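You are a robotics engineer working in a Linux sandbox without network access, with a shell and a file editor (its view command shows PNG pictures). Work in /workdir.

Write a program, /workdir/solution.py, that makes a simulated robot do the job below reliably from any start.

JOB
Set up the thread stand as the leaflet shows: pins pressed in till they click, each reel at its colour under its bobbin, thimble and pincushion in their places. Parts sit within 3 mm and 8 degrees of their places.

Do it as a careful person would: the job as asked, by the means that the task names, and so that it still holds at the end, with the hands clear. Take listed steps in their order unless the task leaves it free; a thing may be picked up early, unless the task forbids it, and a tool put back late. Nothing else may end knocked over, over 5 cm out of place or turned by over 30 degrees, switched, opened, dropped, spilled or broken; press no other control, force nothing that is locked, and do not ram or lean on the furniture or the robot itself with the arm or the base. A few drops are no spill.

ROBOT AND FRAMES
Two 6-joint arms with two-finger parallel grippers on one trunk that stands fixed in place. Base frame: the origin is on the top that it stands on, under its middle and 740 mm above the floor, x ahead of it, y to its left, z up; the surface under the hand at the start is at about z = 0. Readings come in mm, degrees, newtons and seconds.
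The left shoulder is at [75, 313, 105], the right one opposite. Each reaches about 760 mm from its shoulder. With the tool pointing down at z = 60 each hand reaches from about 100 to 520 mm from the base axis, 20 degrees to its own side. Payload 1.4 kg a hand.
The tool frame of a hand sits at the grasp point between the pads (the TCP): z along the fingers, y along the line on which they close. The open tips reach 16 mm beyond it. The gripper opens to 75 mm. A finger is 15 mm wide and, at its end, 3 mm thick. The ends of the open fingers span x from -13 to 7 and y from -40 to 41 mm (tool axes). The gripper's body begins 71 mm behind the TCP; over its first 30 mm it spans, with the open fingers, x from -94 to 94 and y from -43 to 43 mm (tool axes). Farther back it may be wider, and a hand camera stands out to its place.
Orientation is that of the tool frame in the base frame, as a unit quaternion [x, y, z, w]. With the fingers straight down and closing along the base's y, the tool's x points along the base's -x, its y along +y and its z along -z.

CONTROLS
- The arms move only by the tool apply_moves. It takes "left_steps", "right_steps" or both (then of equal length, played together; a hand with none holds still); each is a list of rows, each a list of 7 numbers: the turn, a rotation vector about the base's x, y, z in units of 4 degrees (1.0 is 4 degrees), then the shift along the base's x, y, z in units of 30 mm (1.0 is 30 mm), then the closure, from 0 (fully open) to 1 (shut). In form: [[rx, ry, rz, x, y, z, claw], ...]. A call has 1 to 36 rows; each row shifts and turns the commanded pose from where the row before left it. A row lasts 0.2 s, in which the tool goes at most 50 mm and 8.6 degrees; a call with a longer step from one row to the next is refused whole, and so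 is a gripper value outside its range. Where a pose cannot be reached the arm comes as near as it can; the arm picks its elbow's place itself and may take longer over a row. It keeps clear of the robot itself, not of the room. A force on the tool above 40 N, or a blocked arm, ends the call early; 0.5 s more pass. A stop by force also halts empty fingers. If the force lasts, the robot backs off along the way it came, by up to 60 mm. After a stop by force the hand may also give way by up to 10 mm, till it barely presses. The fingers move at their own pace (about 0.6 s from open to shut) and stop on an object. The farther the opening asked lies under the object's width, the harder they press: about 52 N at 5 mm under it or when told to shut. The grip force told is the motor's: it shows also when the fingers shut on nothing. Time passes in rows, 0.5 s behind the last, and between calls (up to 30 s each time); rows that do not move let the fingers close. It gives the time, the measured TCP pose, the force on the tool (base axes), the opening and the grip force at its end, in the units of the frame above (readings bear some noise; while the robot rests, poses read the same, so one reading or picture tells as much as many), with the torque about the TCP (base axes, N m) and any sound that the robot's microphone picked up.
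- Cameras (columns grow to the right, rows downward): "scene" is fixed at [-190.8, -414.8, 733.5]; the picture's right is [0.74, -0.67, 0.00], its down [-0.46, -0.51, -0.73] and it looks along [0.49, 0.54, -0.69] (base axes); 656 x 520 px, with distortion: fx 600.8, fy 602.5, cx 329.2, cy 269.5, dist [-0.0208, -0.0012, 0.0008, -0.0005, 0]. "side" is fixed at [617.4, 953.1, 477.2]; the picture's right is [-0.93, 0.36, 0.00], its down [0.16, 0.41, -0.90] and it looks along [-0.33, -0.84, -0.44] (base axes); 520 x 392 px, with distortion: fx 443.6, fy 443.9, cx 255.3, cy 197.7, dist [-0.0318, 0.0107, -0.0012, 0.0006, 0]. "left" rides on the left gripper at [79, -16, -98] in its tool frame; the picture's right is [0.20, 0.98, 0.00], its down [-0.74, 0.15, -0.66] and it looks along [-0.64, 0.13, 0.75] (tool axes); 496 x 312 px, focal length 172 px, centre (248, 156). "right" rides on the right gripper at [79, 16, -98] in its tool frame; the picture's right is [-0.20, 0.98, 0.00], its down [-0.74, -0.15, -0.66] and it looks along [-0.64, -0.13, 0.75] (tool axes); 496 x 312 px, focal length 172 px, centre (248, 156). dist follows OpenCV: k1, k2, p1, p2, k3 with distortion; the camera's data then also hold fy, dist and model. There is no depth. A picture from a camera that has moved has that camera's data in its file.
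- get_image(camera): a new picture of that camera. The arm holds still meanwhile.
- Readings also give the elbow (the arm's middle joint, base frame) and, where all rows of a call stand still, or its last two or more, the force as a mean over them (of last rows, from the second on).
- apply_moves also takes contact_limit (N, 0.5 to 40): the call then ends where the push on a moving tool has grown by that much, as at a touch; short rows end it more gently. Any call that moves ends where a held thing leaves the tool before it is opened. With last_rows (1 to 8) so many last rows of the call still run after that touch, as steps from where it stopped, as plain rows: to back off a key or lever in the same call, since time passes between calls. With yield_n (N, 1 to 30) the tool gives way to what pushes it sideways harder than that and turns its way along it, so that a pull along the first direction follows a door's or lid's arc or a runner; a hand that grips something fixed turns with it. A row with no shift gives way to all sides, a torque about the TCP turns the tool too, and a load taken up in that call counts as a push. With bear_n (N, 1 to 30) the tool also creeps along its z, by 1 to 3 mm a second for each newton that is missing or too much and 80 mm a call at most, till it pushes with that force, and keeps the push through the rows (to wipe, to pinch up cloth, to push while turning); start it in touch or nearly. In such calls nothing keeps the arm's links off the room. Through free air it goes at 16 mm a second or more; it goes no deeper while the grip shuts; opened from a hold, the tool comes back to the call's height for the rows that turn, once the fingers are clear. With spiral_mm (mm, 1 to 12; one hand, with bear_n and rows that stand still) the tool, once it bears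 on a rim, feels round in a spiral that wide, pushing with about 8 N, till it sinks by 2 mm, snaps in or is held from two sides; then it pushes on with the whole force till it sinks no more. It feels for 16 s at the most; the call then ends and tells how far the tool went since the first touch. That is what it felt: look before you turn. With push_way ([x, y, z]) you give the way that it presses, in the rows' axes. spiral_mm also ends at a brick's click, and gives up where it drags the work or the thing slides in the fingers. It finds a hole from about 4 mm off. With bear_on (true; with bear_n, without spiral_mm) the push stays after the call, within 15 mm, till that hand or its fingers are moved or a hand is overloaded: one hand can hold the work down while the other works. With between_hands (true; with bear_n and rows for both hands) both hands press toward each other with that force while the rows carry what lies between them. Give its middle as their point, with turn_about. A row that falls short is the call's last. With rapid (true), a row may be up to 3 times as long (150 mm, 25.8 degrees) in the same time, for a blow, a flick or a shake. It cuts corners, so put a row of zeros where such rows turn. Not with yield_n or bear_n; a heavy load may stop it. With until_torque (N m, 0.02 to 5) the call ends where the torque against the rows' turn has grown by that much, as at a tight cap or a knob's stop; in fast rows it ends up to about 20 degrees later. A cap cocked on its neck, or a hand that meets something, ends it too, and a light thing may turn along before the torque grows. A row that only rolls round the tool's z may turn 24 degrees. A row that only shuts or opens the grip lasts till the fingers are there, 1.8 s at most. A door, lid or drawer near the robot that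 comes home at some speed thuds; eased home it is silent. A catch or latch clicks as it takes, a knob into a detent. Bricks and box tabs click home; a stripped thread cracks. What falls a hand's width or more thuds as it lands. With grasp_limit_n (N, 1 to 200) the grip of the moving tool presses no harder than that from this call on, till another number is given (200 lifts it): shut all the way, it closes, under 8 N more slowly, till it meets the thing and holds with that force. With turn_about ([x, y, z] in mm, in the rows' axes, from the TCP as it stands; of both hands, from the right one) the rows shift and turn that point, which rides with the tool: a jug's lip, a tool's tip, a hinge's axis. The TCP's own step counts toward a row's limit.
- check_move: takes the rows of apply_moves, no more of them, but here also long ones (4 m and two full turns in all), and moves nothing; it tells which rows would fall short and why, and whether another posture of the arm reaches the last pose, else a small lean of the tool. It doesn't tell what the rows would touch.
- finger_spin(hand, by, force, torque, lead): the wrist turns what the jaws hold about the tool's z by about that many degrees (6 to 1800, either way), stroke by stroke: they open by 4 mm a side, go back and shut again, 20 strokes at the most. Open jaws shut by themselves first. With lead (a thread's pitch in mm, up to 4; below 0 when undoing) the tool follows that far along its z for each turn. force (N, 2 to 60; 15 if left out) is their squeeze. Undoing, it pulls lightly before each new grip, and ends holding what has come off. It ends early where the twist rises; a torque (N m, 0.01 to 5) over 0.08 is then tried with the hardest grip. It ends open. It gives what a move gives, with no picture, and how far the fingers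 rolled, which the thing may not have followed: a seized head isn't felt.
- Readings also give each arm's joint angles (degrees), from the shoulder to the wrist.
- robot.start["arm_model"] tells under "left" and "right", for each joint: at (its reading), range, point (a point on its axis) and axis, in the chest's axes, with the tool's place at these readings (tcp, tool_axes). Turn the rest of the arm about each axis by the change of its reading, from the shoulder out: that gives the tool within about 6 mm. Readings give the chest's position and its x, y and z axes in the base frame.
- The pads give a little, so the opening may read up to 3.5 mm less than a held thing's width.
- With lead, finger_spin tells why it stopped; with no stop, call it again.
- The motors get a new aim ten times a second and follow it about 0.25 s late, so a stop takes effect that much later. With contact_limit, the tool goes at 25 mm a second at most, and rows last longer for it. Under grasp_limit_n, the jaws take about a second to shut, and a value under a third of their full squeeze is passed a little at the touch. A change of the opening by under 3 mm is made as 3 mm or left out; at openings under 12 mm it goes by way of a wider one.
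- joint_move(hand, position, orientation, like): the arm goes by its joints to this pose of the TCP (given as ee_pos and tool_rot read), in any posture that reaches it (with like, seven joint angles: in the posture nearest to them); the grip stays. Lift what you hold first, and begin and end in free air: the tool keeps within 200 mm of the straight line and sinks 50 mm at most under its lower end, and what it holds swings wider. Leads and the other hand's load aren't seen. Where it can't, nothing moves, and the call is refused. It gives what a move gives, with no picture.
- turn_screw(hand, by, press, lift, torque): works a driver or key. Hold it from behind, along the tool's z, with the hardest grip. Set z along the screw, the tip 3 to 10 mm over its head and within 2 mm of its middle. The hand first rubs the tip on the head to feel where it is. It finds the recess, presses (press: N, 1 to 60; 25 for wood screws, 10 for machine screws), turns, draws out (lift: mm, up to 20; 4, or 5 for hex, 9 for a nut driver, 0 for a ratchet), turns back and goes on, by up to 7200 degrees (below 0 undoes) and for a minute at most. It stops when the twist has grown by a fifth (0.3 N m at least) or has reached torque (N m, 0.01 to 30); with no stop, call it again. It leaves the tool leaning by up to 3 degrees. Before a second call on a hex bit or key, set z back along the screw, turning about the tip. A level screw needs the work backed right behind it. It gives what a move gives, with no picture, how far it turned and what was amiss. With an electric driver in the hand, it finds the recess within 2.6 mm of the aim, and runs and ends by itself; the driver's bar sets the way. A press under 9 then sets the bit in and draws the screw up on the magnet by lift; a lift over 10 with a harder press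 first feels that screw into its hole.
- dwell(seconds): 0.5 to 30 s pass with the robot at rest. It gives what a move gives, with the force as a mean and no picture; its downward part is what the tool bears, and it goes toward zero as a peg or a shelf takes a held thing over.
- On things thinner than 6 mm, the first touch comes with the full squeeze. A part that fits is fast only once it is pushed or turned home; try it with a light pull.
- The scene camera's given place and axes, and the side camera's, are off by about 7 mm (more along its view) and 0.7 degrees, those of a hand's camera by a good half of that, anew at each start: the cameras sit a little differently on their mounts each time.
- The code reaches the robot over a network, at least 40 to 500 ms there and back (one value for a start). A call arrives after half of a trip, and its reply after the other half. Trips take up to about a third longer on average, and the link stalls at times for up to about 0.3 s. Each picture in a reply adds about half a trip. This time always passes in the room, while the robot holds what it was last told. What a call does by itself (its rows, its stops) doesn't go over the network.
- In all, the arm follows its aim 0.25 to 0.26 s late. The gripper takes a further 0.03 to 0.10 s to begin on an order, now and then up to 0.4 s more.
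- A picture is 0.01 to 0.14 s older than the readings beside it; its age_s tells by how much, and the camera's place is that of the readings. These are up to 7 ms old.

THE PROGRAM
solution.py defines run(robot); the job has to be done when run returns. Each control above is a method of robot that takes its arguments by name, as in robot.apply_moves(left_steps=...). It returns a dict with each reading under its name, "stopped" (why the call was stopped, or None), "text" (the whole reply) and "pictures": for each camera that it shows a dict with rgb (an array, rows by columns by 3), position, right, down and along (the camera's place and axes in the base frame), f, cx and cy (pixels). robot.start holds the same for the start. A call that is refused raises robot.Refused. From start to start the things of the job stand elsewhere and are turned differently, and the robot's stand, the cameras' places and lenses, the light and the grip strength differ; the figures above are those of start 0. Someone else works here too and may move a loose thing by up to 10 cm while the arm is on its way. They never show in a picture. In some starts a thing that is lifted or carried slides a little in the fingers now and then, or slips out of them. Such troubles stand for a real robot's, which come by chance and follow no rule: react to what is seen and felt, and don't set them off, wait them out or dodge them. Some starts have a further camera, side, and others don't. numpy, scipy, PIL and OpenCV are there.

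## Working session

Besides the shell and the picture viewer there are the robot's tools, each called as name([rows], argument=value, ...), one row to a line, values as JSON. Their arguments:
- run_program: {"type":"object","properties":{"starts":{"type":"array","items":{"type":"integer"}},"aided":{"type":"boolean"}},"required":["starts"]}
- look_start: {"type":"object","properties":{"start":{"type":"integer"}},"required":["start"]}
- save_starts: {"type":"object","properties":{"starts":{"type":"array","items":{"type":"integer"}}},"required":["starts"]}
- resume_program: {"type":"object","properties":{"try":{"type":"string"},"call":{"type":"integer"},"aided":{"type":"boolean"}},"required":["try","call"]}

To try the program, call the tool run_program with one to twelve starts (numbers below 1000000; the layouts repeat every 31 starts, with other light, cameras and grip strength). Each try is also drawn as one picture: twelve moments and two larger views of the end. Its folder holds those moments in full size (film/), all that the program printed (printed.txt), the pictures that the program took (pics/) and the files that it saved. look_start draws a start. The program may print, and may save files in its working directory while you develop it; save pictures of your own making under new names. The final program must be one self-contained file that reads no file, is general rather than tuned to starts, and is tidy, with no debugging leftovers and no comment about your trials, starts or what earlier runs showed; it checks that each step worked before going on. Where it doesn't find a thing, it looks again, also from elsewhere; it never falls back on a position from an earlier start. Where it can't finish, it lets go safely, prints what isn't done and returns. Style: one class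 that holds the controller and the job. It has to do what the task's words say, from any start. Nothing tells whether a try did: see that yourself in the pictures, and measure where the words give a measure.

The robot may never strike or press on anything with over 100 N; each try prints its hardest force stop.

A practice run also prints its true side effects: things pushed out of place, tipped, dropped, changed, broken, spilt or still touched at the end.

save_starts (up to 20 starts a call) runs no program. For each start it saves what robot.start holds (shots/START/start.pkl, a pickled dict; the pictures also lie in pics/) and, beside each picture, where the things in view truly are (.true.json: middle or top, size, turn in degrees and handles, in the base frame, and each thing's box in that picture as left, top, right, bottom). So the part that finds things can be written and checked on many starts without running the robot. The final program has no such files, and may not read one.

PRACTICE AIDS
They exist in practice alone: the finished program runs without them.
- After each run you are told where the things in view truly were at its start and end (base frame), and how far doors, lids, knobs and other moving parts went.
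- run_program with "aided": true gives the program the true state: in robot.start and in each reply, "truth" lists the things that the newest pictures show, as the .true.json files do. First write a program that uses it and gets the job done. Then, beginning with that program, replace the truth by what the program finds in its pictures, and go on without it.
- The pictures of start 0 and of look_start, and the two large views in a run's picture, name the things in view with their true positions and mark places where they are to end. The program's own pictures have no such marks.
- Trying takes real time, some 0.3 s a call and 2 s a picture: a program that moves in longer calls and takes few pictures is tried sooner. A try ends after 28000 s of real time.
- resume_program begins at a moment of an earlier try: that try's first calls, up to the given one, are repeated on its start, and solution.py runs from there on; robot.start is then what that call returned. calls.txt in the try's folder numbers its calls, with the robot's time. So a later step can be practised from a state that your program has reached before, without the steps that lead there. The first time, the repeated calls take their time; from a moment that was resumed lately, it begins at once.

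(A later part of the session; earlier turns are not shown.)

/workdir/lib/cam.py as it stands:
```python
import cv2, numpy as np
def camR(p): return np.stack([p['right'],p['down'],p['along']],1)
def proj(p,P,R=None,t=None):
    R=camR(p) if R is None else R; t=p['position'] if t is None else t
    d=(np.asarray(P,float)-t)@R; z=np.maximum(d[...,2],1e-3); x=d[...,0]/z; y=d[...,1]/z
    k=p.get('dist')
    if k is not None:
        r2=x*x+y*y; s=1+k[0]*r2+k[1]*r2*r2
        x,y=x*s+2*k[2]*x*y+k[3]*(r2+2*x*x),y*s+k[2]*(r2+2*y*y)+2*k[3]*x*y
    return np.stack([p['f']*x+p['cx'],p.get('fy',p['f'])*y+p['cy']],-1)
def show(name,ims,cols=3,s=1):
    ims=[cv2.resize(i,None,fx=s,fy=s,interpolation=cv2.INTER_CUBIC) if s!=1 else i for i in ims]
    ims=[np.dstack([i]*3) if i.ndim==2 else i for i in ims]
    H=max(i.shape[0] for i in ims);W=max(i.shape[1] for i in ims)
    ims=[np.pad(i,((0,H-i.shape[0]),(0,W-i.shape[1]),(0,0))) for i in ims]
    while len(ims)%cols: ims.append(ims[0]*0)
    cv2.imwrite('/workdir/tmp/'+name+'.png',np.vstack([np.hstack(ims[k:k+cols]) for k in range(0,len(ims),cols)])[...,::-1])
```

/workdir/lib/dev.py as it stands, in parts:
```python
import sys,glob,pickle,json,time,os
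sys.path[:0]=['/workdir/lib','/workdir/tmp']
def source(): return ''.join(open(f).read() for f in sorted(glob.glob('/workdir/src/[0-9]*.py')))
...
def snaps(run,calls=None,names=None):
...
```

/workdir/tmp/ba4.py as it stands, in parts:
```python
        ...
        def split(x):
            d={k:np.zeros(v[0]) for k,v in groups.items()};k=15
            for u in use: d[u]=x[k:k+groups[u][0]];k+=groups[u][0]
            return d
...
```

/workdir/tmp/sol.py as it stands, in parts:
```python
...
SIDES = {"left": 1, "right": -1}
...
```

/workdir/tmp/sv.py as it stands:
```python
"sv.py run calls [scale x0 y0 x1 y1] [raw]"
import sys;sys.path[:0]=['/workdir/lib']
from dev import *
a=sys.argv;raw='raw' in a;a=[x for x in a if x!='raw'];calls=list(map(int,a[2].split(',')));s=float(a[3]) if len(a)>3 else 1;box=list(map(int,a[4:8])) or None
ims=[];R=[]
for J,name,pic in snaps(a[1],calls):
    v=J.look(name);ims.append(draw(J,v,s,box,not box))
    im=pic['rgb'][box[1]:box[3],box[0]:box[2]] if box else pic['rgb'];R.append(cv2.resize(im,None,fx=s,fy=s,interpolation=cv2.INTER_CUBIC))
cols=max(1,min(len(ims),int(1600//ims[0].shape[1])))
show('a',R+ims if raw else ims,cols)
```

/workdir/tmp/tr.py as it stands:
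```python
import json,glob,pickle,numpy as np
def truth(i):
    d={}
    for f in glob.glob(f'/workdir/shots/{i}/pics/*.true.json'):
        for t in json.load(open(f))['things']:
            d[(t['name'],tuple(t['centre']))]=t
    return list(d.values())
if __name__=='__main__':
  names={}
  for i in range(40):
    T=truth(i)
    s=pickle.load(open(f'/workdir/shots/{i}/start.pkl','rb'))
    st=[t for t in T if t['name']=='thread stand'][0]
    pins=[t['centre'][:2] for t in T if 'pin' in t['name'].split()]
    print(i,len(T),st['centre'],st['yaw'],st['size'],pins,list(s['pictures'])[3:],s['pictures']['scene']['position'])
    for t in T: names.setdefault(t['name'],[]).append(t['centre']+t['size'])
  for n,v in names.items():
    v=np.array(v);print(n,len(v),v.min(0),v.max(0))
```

View /workdir/tmp/a.png

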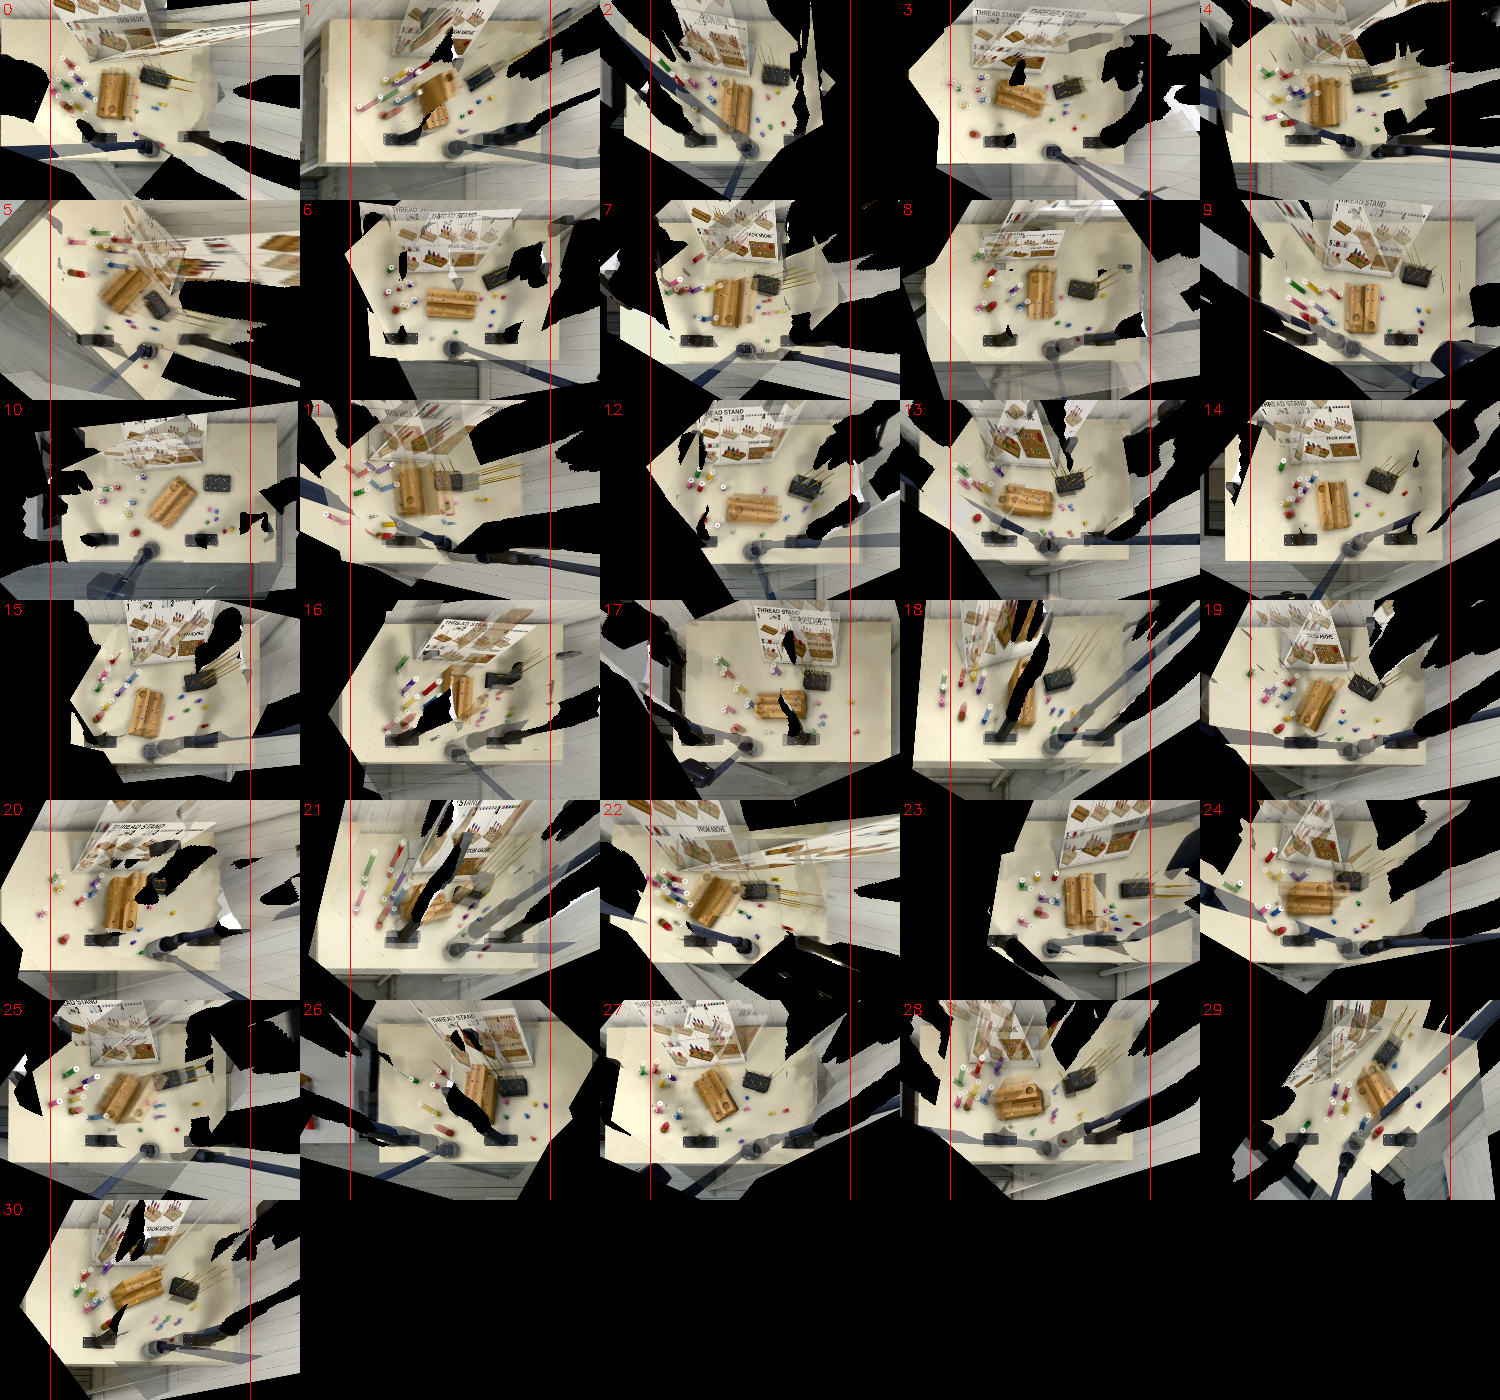

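```bash
cd /workdir && grep -v -E "take" runs/014_start6/notes.txt | cut -c1-140 | sed -n 14,42p; echo; grep -v -E "take" runs/014_start1/notes.txt | cut -c1-140 | grep -A22 -B3 "^#328 slid" | cut -c1-120;  python tmp/sv.py 014_start6 108,111,144,152 3 180 60 310 200 raw
```

```text
#92 plan pin 2 0.01 right [ 0.17  0.02 -0.98] [ 378.21 -299.06    8.  ]
#102 shut 4.20
#104 load ([ 0.21  0.76  0.09  1.18  0.62 -0.3 ] 0.5256012)
#104 carry 0.00 [-0.51 -0.84 -0.2 ] [ 0.08  0.18 -0.98]
#106 load ([-0.12  2.02  0.16  1.5   1.34 -0.51] 0.49756986)
#111 slid [10.49 -0.51 62.31] [-0.22  0.03 -0.98] [-17.58  -0.47  64.25] [ 0.15  0.02 -0.99] 0.42633903 0.7099816
#111 load ([-0.35  1.37  0.69  1.25  0.98 -0.13] 0.7099816)
#111 hover [0. 0. 0.] [14.93 22.94 20.16] [-10.53 -17.59  53.5 ] 10
#117 load ([ 0.32  0.28  0.3   0.11 -0.1  -0.02] 0.6883524)
#117 hover [0. 0. 0.] [ 1.38  0.69 16.36] [-0.57 -0.82 57.29] 8
#125 load ([-0.08  0.25  0.09 -0.11 -0.14  0.06] 0.7337709)
#125 hover [0. 0. 0.] [ 0.89  0.54 16.7 ] [ 0.12 -1.22 57.28] 9
#133 load ([-0.2   0.14 -0.15 -0.06  0.1   0.04] 0.93462026)
#133 hover [0. 0. 0.] [-0.79 -4.37 14.31] [ 0.12  0.68 57.29] 7
#135 dab [-4.18 -8.62  8.27] [0.1, -1.5, 4.6]
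#136 down [ -5.26 -10.23  10.77] [2.3, 4.8, 5.2] 
#137 press 10 [-4.47 -9.33  8.64] [0.6, 1.7, 10.6] 
#138 press 16 [-4.3  -9.07  7.55] [0.5, -0.6, 15.3] 
#139 press 24 [ 12.58  21.42 -18.05] [1.6, 2.6, 10.8] 
#140 TROUBLE the right arm was stopped stopped in row 4 (right hand): the force on the tool passed its limit at 40 N (the readings are from 
#142 carry 0.26 [-0.98 -0.11  0.14] [-0.14  0.   -0.99]
#144 slid [-17.55  -0.2   64.1 ] [ 0.14  0.02 -0.99] [-23.23  -0.2   74.55] [ 0.33  0.02 -0.94] 0.26200336 0.51124173
#144 load ([ 0.59  0.36  0.93 -0.03  0.25 -0.04] 0.51124173)
#152 slid [-23.23  -0.2   74.55] [ 0.33  0.02 -0.94] [-33.25  -1.67  77.62] [ 0.52  0.03 -0.85] 0.25784114 0.5241314
#152 load ([ 0.3  -1.2  -0.83  0.61  0.01 -0.16] 0.5241314)
#152 hover [0. 0. 0.] [29.2  26.8   7.85] [-15.76  -5.85  54.77] 9
#160 load ([ 0.04  0.52  0.03  0.17 -0.09  0.23] 0.63268185)
#160 hover [0. 0. 0.] [129.36 154.84  78.72] [-26.7  -26.91  42.96] 2
#160 TROUBLE it is out of reach None 

#317 load ([ 0.09  0.98  0.56  1.04  0.74 -0.6 ] 0.59044373)
#317 hover [0.4 0.8 0. ] [ 0.35  0.35 17.22] [-0.14  0.48 57.29] 4
#319 dab [ 1.68 -0.96 14.91] [-0.8, -2.0, 5.7]
#328 slid [24.07 -0.72 58.72] [-0.44  0.02 -0.9 ] [22.98 -1.63 67.54] [-0.45  0.02 -0.89] 0.47098005 0.6753121
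#328 load ([-0.63 -0.11  0.51  1.16  0.35 -0.51] 0.6753121)
#328 hover [0.4 1.2 0. ] [ 3.35  5.43 10.51] [ 0.59  0.52 57.29] 4
#336 load ([-0.15 -0.21  0.09 -0.09 -0.11  0.12] 0.6596404)
#336 hover [0.4 1.2 0. ] [ 0.04  0.07 16.95] [ 0.2  -0.14 57.3 ] 4
#343 load ([-0.22 -0.1   0.17  0.01 -0.13  0.06] 0.6451499)
#343 hover [0.4 1.2 0. ] [ 0.39  0.88 17.77] [-0.16  0.09 57.3 ] 4
#344 dab [-0.51  2.21 10.92] [1.2, 2.2, 2.9]
#345 down [-0.81  2.22 10.32] [-0.3, 1.1, 4.4] 
#346 press 10 [-1.58  0.71  7.97] [-1.5, -0.9, 10.0] 
#347 press 16 [-2.65 -0.24  6.32] [-0.6, -0.1, 16.4] 
#348 TROUBLE row 1 steps farther than a row can; nothing moved None 
#350 carry 0.87 [-0.78 -0.45 -0.44] [ 0.37  0.24 -0.9 ]
#352 load ([-0.05 -0.62 -0.28 -0.56 -0.44  0.5 ] 0.69424826)
#356 load ([-0.32  0.04  0.19 -0.18 -0.41  0.09] 0.7162459)
#356 hover [0. 0. 0.] [ 1.93  0.2  17.24] [-0.75  1.16 57.28] 6
#364 load ([-0.25 -0.36 -0.03 -0.49 -0.38  0.31] 0.7329794)
#364 hover [0. 0. 0.] [-0.53 -0.29 16.51] [ 0.69 -0.47 57.29] 6
#366 dab [1.74 1.88 5.3 ] [-0.4, -1.9, 2.5]
#367 down [3.04 2.36 7.41] [1.8, 1.5, 1.7] 
#368 press 10 [ 0.71  1.53 -0.02] [-0.7, -3.0, 4.5] 
#369 press 16 [-0.42  0.71 -6.79] [-0.5, -0.2, 14.3] snap
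#370 seated [ 0.81  3.47 -2.66] [-0.77 -0.47 -0.43] 17.60
```

View /workdir/tmp/a.png

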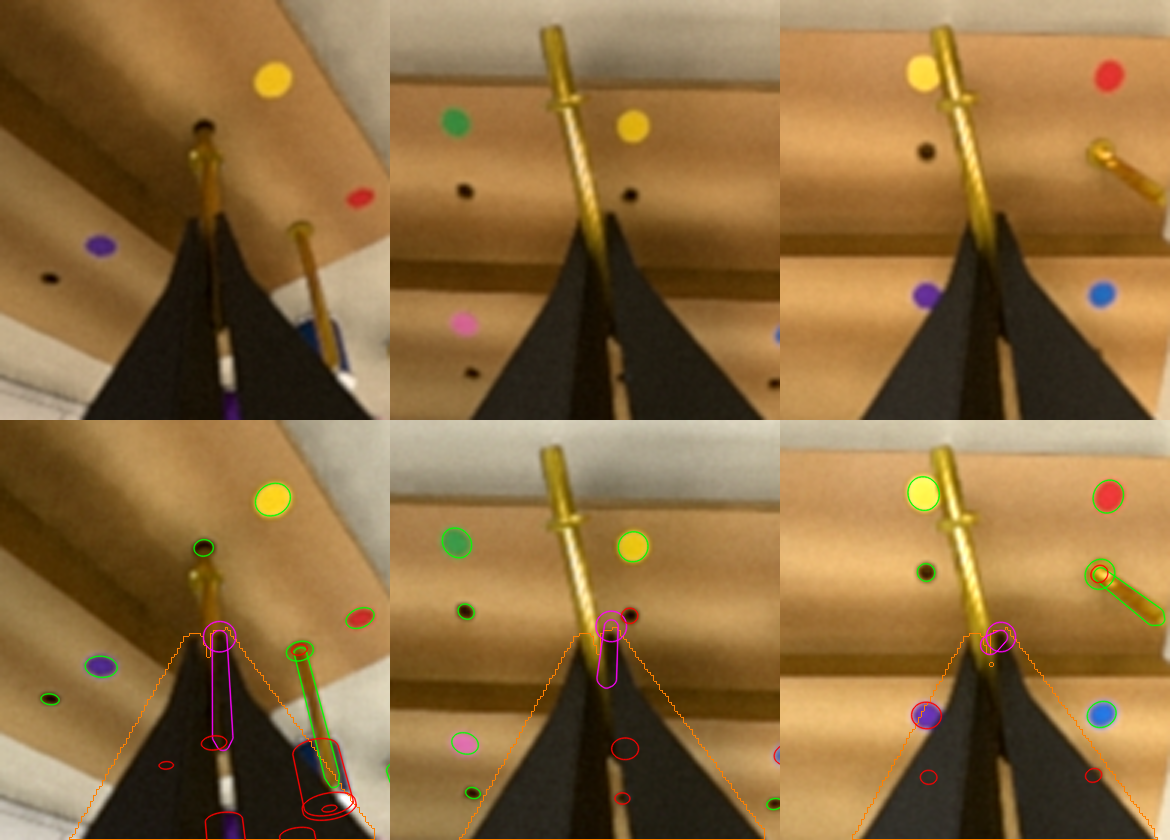

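```bash
cd /workdir && grep -A22 "plan the thimble" runs/014_start1/notes.txt | cut -c1-130 | head -24; grep -A9 "plan the thimble" runs/014_start9/notes.txt | cut -c1-130 | head -12; grep -c . runs/014_start1/notes.txt; grep -B12 "^#317 load" runs/014_start1/notes.txt | cut -c1-100;  cat > tmp/held.py <<'E'
"held.py run from to [box]"
import sys;sys.path[:0]=['/workdir/lib']
from dev import *
ims=[]
for a in sys.argv[1:]:
  run,lo,hi=a.split(':')
  for J,name,pic in snaps(run,range(int(lo),int(hi)+1),list(SIDES)):
    c=262 if name=='left' else 238
    im=cv2.resize(pic['rgb'][70:190,c-45:c+45],None,fx=2.2,fy=2.2,interpolation=cv2.INTER_CUBIC);cv2.putText(im,str(J.n),(2,14),0,.5,(255,0,0));ims.append(im)
show('a',ims[:32],8)
E
python tmp/held.py 014_start1:285:345 014_start1:680:722 014_start9:570:583
```

```text
#707 plan the thimble 0.06 left [ 0.17 -0.02 -0.98] [300.77 277.28   0.  ]
#711 take 23 0 [-0.2  -0.39  0.29]
#713 take 0 1 [ 0.18 -0.17  2.15]
#717 take 0 2 [-0.66  0.09  1.41]
#718 shut 16.70
#720 load ([-1.9  -0.51  0.51  0.12 -0.15  0.06] 0.65342027)
#720 carry 0.38 [-0.95  0.27 -0.17] [ 0.17 -0.04 -0.99]
#721 TROUBLE the left arm was stopped stopped in row 11 (left hand): the held thing left the tool; the commanded pose is now the m
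#730 TROUBLE no hand can take it to its place None thud
#730 TROUBLE no hand can take it to its place None thud
#730 TROUBLE no hand can take it to its place None thud
#731 real 933.24 cpu 94.61 MB 421
#571 plan the thimble 0.11 left [ 0.09 -0.15 -0.98] [79.95 65.86  0.  ]
#577 take 23 0 [-0.51 -1.53  2.24]
#580 take 0 1 [-0.86  0.24  0.63]
#581 shut 17.20
#583 slid [ 1.5  -0.   21.27] [-0.18  0.   -0.98] [-1.2  -0.27 17.28] [ 0.1   0.01 -1.  ] 0.40700978 0.77936184
#583 load ([ 1.03 -0.27 -1.2   0.31  1.67 -0.02] 0.77936184)
#583 TROUBLE the hand has no room at its place None 
#583 TROUBLE the hand has no room at its place None 
#583 TROUBLE the hand has no room at its place None 
#583 TROUBLE the hand has no room at its place None 
325
#278 load ([ 0.32  1.25  0.64  0.97  0.89 -0.6 ] 0.6131042)
#278 hover [0. 0. 0.] [-1.01 -0.84 16.7 ] [ 0.53  0.67 57.29] 4
#286 load ([ 0.35  1.04  0.53  0.92  0.88 -0.55] 0.6223036)
#286 hover [0. 0. 0.] [ 0.53 -0.2  18.4 ] [-0.56 -0.11 57.29] 4
#288 dab [-0.51  0.   14.13] [-0.8, -1.4, 5.4]
#295 load ([ 0.19  0.73  0.45  0.91  0.62 -0.52] 0.6096899)
#295 hover [0.8 0.  0. ] [ 1.29 -0.01 16.68] [ 0.16 -0.02 57.3 ] 4
#297 dab [ 1.82 -1.19 14.99] [-0.6, -0.2, 6.9]
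#303 load ([ 0.08  1.06  0.57  1.13  0.74 -0.66] 0.6223984)
#303 hover [0.4 0.8 0. ] [ 0.96  0.16 17.46] [-0.88  0.58 57.29] 4
#311 load ([ 0.12  0.91  0.54  0.98  0.65 -0.58] 0.6436577)
#311 hover [0.4 0.8 0. ] [ 0.4  -0.6  16.19] [ 0.76 -0.35 57.29] 4
#317 load ([ 0.09  0.98  0.56  1.04  0.74 -0.6 ] 0.59044373)
```

View /workdir/tmp/a.png

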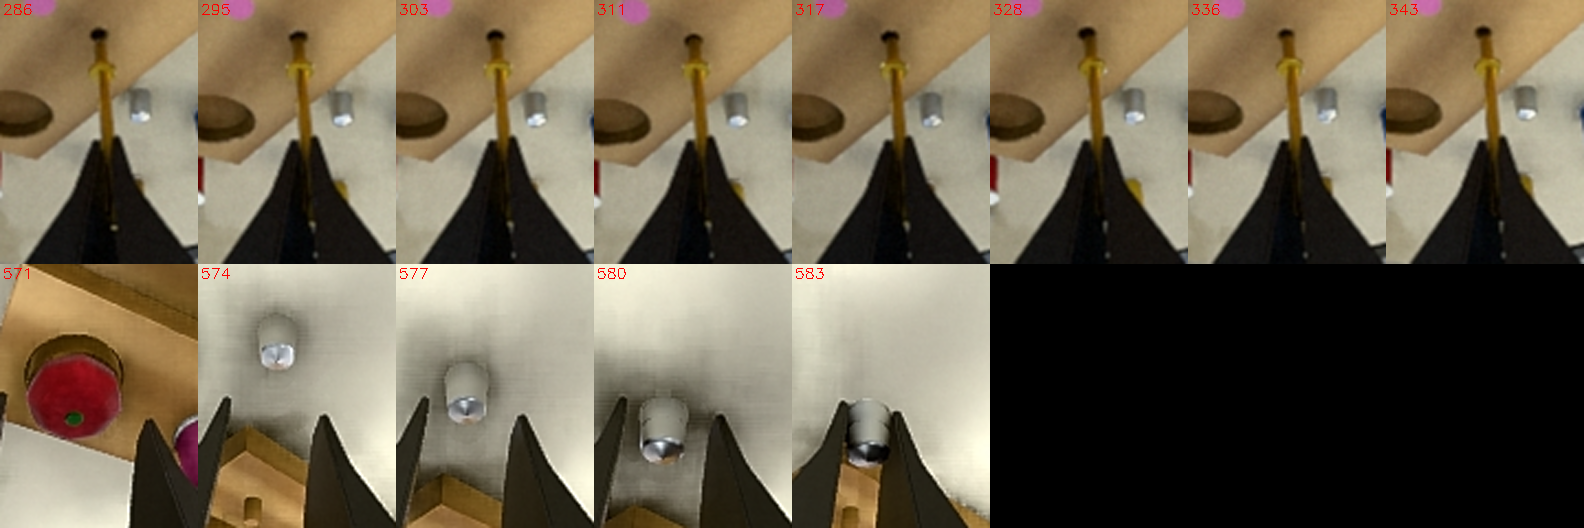

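```bash
cd /workdir && ls runs/014_start1/pics/*.png | wc -l; grep -c get_image runs/014_start1/calls.txt; ls runs/014_start1/pics/ | grep png | sed -n '1,7p;195,215p' | tr '\n' ' '; du -sh runs; df -h /workdir | tail -1; sed -n '20,22p' runs/014_start1/calls.txt | cut -c1-200
cat > tmp/st.py <<'E'
"digest of notes"
import sys,re,glob,numpy as np
np.set_printoptions(precision=1,suppress=True,linewidth=200)
def vecs(l): return [np.array(x.replace(',',' ').split(),float) for x in re.findall(r'\[([^\]]*)\]',l)]
for f in sorted(glob.glob(f'/workdir/runs/{sys.argv[1]}*/notes.txt')):
    print(f.split('/')[-2]);cur=None
    for l in open(f):
        w=l.split()
        if len(w)<2: continue
        if w[1]=='plan': cur=dict(name=' '.join(w[2:4]),n=int(w[0][1:]),dabs=[],hov=0,hand=w[5],press=0,tilt=np.degrees(np.arccos(-vecs(l)[0][2])))
        if not cur: continue
        if w[1]=='dab': cur['dabs'].append(vecs(l)[0])
        if w[1]=='hover': cur['hov']+=1
        if w[1]=='press': cur['press']=w[2]
        if w[1]=='seated':
            o,x=vecs(l)[:2];f_=-x[:2]/np.linalg.norm(x[:2]);sy=np.radians(float(w[-1]))
            if len(sys.argv)>2 and sys.argv[2] not in cur['name']: continue
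            print('  %-16s %5s t%2d calls %3d hov %2d dabs %d F%s'%(cur['name'],cur['hand'],cur['tilt'],int(w[0][1:])-cur['n'],cur['hov'],len(cur['dabs']),cur['press']),'z',np.array([d[2] for d in cur['dabs']][-4:]),'cam',np.array([o[:2]@f_,f_[0]*o[1]-f_[1]*o[0],o[2]]),'stand',np.array([[np.cos(sy),np.sin(sy)],[-np.sin(sy),np.cos(sy)]])@o[:2])
E
python tmp/st.py 014 pin | grep -v cushion; python tmp/st.py 014_start2 | tail -14
```

```text
201
197
000_left.png 000_right.png 000_scene.png 000_side.png 002_left.png 007_right.png 011_scene.png 767_left.png 771_left.png 774_left.png 779_scene.png 780_side.png 782_left.png 784_left.png 884M	runs
/dev/vda        252G  2.6G   79G   4% /
20 41.6 s get_image
21 45.4 s apply_moves
22 45.5 s get_image
014_start1
  pin 1            right t11 calls  35 hov  3 dabs 1 F16 z [9.9] cam [1.1 2.7 2.4] stand [-1.7  2.4]
  pin 2            right t11 calls  22 hov  1 dabs 1 F16 z [10.] cam [1.  1.3 1.3] stand [-0.4  1.6]
  pin 3            right t14 calls  27 hov  1 dabs 1 F16 z [8.5] cam [0.2 0.7 2. ] stand [-0.3  0.7]
  pin 4            right t24 calls  33 hov  2 dabs 1 F16 z [10.1] cam [0.4 0.  4.1] stand [0.1 0.4]
  pin 5            right t19 calls  46 hov  4 dabs 1 F16 z [5.8] cam [0.9 0.8 1.8] stand [-0.1  1.2]
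  pin 6            right t24 calls 126 hov 13 dabs 5 F16 z [15.  14.9 10.9  5.3] cam [ 2.5  2.5 -2.7] stand [1.8 3.1]
  pink reel         left t11 calls  21 hov  1 dabs 1 F0 z [56.3] cam [-1.6 -1.5  0.6] stand [-2.2  0.1]
  pink bobbin       left t11 calls  18 hov  1 dabs 1 F0 z [15.9] cam [-0.4 -2.1 -0.1] stand [-1.8 -1.1]
014_start2
  pin 1            right t11 calls  42 hov  4 dabs 1 F16 z [8.3] cam [0.1 2.5 4.3] stand [-2.4  0.6]
  pin 2            right t11 calls  23 hov  1 dabs 1 F16 z [10.1] cam [-0.4  2.7  3.4] stand [-2.7  0.4]
  pin 3            right t11 calls  34 hov  3 dabs 2 F16 z [15.  10.1] cam [-0.2  1.3  2.6] stand [-1.2  0.4]
  pin 4            right t24 calls  44 hov  4 dabs 1 F16 z [7.9] cam [-0.6  0.5  3.9] stand [-0.6 -0.5]
  pin 5            right t11 calls  31 hov  1 dabs 1 F16 z [8.1] cam [-0.6  0.8  3.8] stand [-0.9 -0.4]
  pin 6            right t14 calls  56 hov  5 dabs 3 F16 z [15.  15.2 10.3] cam [-1.5  1.4  3.2] stand [-1.9 -0.8]
  pink reel         left t11 calls  21 hov  1 dabs 1 F0 z [59.4] cam [ 0.4 -0.6  0.6] stand [-0.  -0.7]
  pink bobbin       left t14 calls  19 hov  1 dabs 1 F0 z [14.3] cam [ 0.3 -0.1 -0.4] stand [ 0.2 -0.3]
014_start3
  pin 1             left t14 calls  29 hov  1 dabs 1 F16 z [10.1] cam [1.1 0.5 0.8] stand [-0.8  0.9]
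  pin 2             left t19 calls  27 hov  1 dabs 1 F16 z [9.2] cam [ 1.1 -0.1  0.8] stand [0.  1.1]
  pin 3            right t24 calls  57 hov  4 dabs 3 F16 z [13.   9.3 10. ] cam [-0.5 -1.1 -0. ] stand [-0.1  1.2]
  pin 4             left t14 calls  41 hov  3 dabs 1 F16 z [8.4] cam [-1.2 -1.1  0.2] stand [ 1.4 -0.8]
  pin 5             left t24 calls  37 hov  3 dabs 1 F16 z [8.4] cam [-0.4 -0.7  0.7] stand [ 0.8 -0.3]
014_start4
014_start6
  pin 1            right t11 calls  23 hov  1 dabs 1 F16 z [8.8] cam [0.9 3.7 0.3] stand [-1.7 -3.4]
014_start7
  pin 1             left t19 calls  71 hov  7 dabs 3 F16 z [13.  12.9 10.3] cam [ 2.5  1.1 -0. ] stand [-2.7 -0.3]
  pin 2             left t24 calls  34 hov  2 dabs 1 F16 z [9.3] cam [ 1.7  0.4 -0.2] stand [-1.7  0.3]
  pin 3            right t19 calls  58 hov  4 dabs 1 F16 z [5.1] cam [0.6 1.4 0.5] stand [ 1.  -1.1]
014_start8
  pin 1            right t11 calls  25 hov  2 dabs 1 F16 z [8.6] cam [1.2 0.  2. ] stand [0.6 1.1]
  pin 2            right t11 calls  30 hov  2 dabs 1 F16 z [9.6] cam [ 0.7  1.3 -0.1] stand [-0.6  1.4]
  pin 3            right t11 calls  24 hov  1 dabs 1 F16 z [7.8] cam [ 1.   0.8 -1. ] stand [0.1 1.3]
  pin 4            right t11 calls  24 hov  1 dabs 1 F16 z [8.9] cam [1.6 1.5 1.8] stand [-0.8  2.1]
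  pin 5            right t14 calls  52 hov  5 dabs 2 F16 z [13.3 10.5] cam [1.6 0.3 0.6] stand [0.6 1.5]
014_start9
  pin 1            right t11 calls  30 hov  2 dabs 1 F16 z [6.4] cam [0.7 1.4 0.9] stand [ 0.3 -1.6]
  pin 2            right t11 calls  22 hov  1 dabs 1 F16 z [10.9] cam [2.2 0.7 1. ] stand [-1.  -2.1]
  pin 3            right t11 calls  34 hov  3 dabs 1 F16 z [10.4] cam [1.6 0.1 1.1] stand [-0.7 -1.5]
  pin 4            right t11 calls  30 hov  1 dabs 1 F16 z [11.] cam [-0.2  0.9  1.2] stand [ 0.7 -0.7]
  pin 5            right t11 calls  28 hov  2 dabs 1 F16 z [10.4] cam [-0.2  0.6  0.6] stand [ 0.5 -0.3]
  pin 6            right t11 calls  38 hov  3 dabs 1 F16 z [10.7] cam [1.6 0.1 0.5] stand [-0.9 -1.4]
  pink reel         left t19 calls  21 hov  1 dabs 1 F0 z [57.5] cam [ 0.6 -0.2  1. ] stand [-0.1  0.6]
  pink bobbin      right t11 calls  15 hov  1 dabs 1 F0 z [16.8] cam [ 0.6 -0.2  0.8] stand [-0.6 -0.4]
  red reel          left t11 calls  21 hov  1 dabs 1 F0 z [58.4] cam [-0.5 -0.8  2.1] stand [-0.9  0.2]
  yellow reel       left t11 calls  18 hov  1 dabs 1 F0 z [58.7] cam [-0.3 -2.1  0.7] stand [-1.9 -1. ]
  green reel        left t11 calls  26 hov  1 dabs 1 F0 z [57.6] cam [-1.  -1.4  0.8] stand [-1.7  0. ]
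  blue reel         left t11 calls  15 hov  1 dabs 1 F0 z [57.3] cam [-1.1 -1.5  1.9] stand [-1.9  0.2]
  purple reel       left t11 calls  19 hov  1 dabs 1 F0 z [58.5] cam [ 0.  -1.6  1.2] stand [-1.2 -1.1]
  pink reel         left t11 calls  21 hov  1 dabs 1 F0 z [59.4] cam [ 0.4 -0.6  0.6] stand [-0.  -0.7]
  red bobbin       right t11 calls  25 hov  1 dabs 1 F0 z [16.2] cam [-0.3 -0.   1.5] stand [ 0.  -0.3]
  yellow bobbin    right t11 calls  20 hov  1 dabs 1 F0 z [16.3] cam [ 1.1 -0.4  2.4] stand [0.7 0.9]
  green bobbin      left t11 calls  24 hov  1 dabs 1 F0 z [15.6] cam [0.3 0.6 0.5] stand [0.6 0.2]
  blue bobbin       left t11 calls  16 hov  1 dabs 1 F0 z [16.6] cam [-0.1 -1.2  1. ] stand [-1.1 -0.5]
  purple bobbin     left t11 calls  20 hov  1 dabs 1 F0 z [14.4] cam [ 1.5 -1.5  0.8] stand [-0.1 -2.1]
  pink bobbin       left t14 calls  19 hov  1 dabs 1 F0 z [14.3] cam [ 0.3 -0.1 -0.4] stand [ 0.2 -0.3]
  the pincushion    left t11 calls  20 hov  1 dabs 1 F0 z [3.9] cam [ 0.4 -0.2 -0.1] stand [ 0.2 -0.4]
  the thimble       left t 0 calls  18 hov  1 dabs 1 F0 z [5.6] cam [0.2 1.  0.8] stand [0.8 0.6]
```

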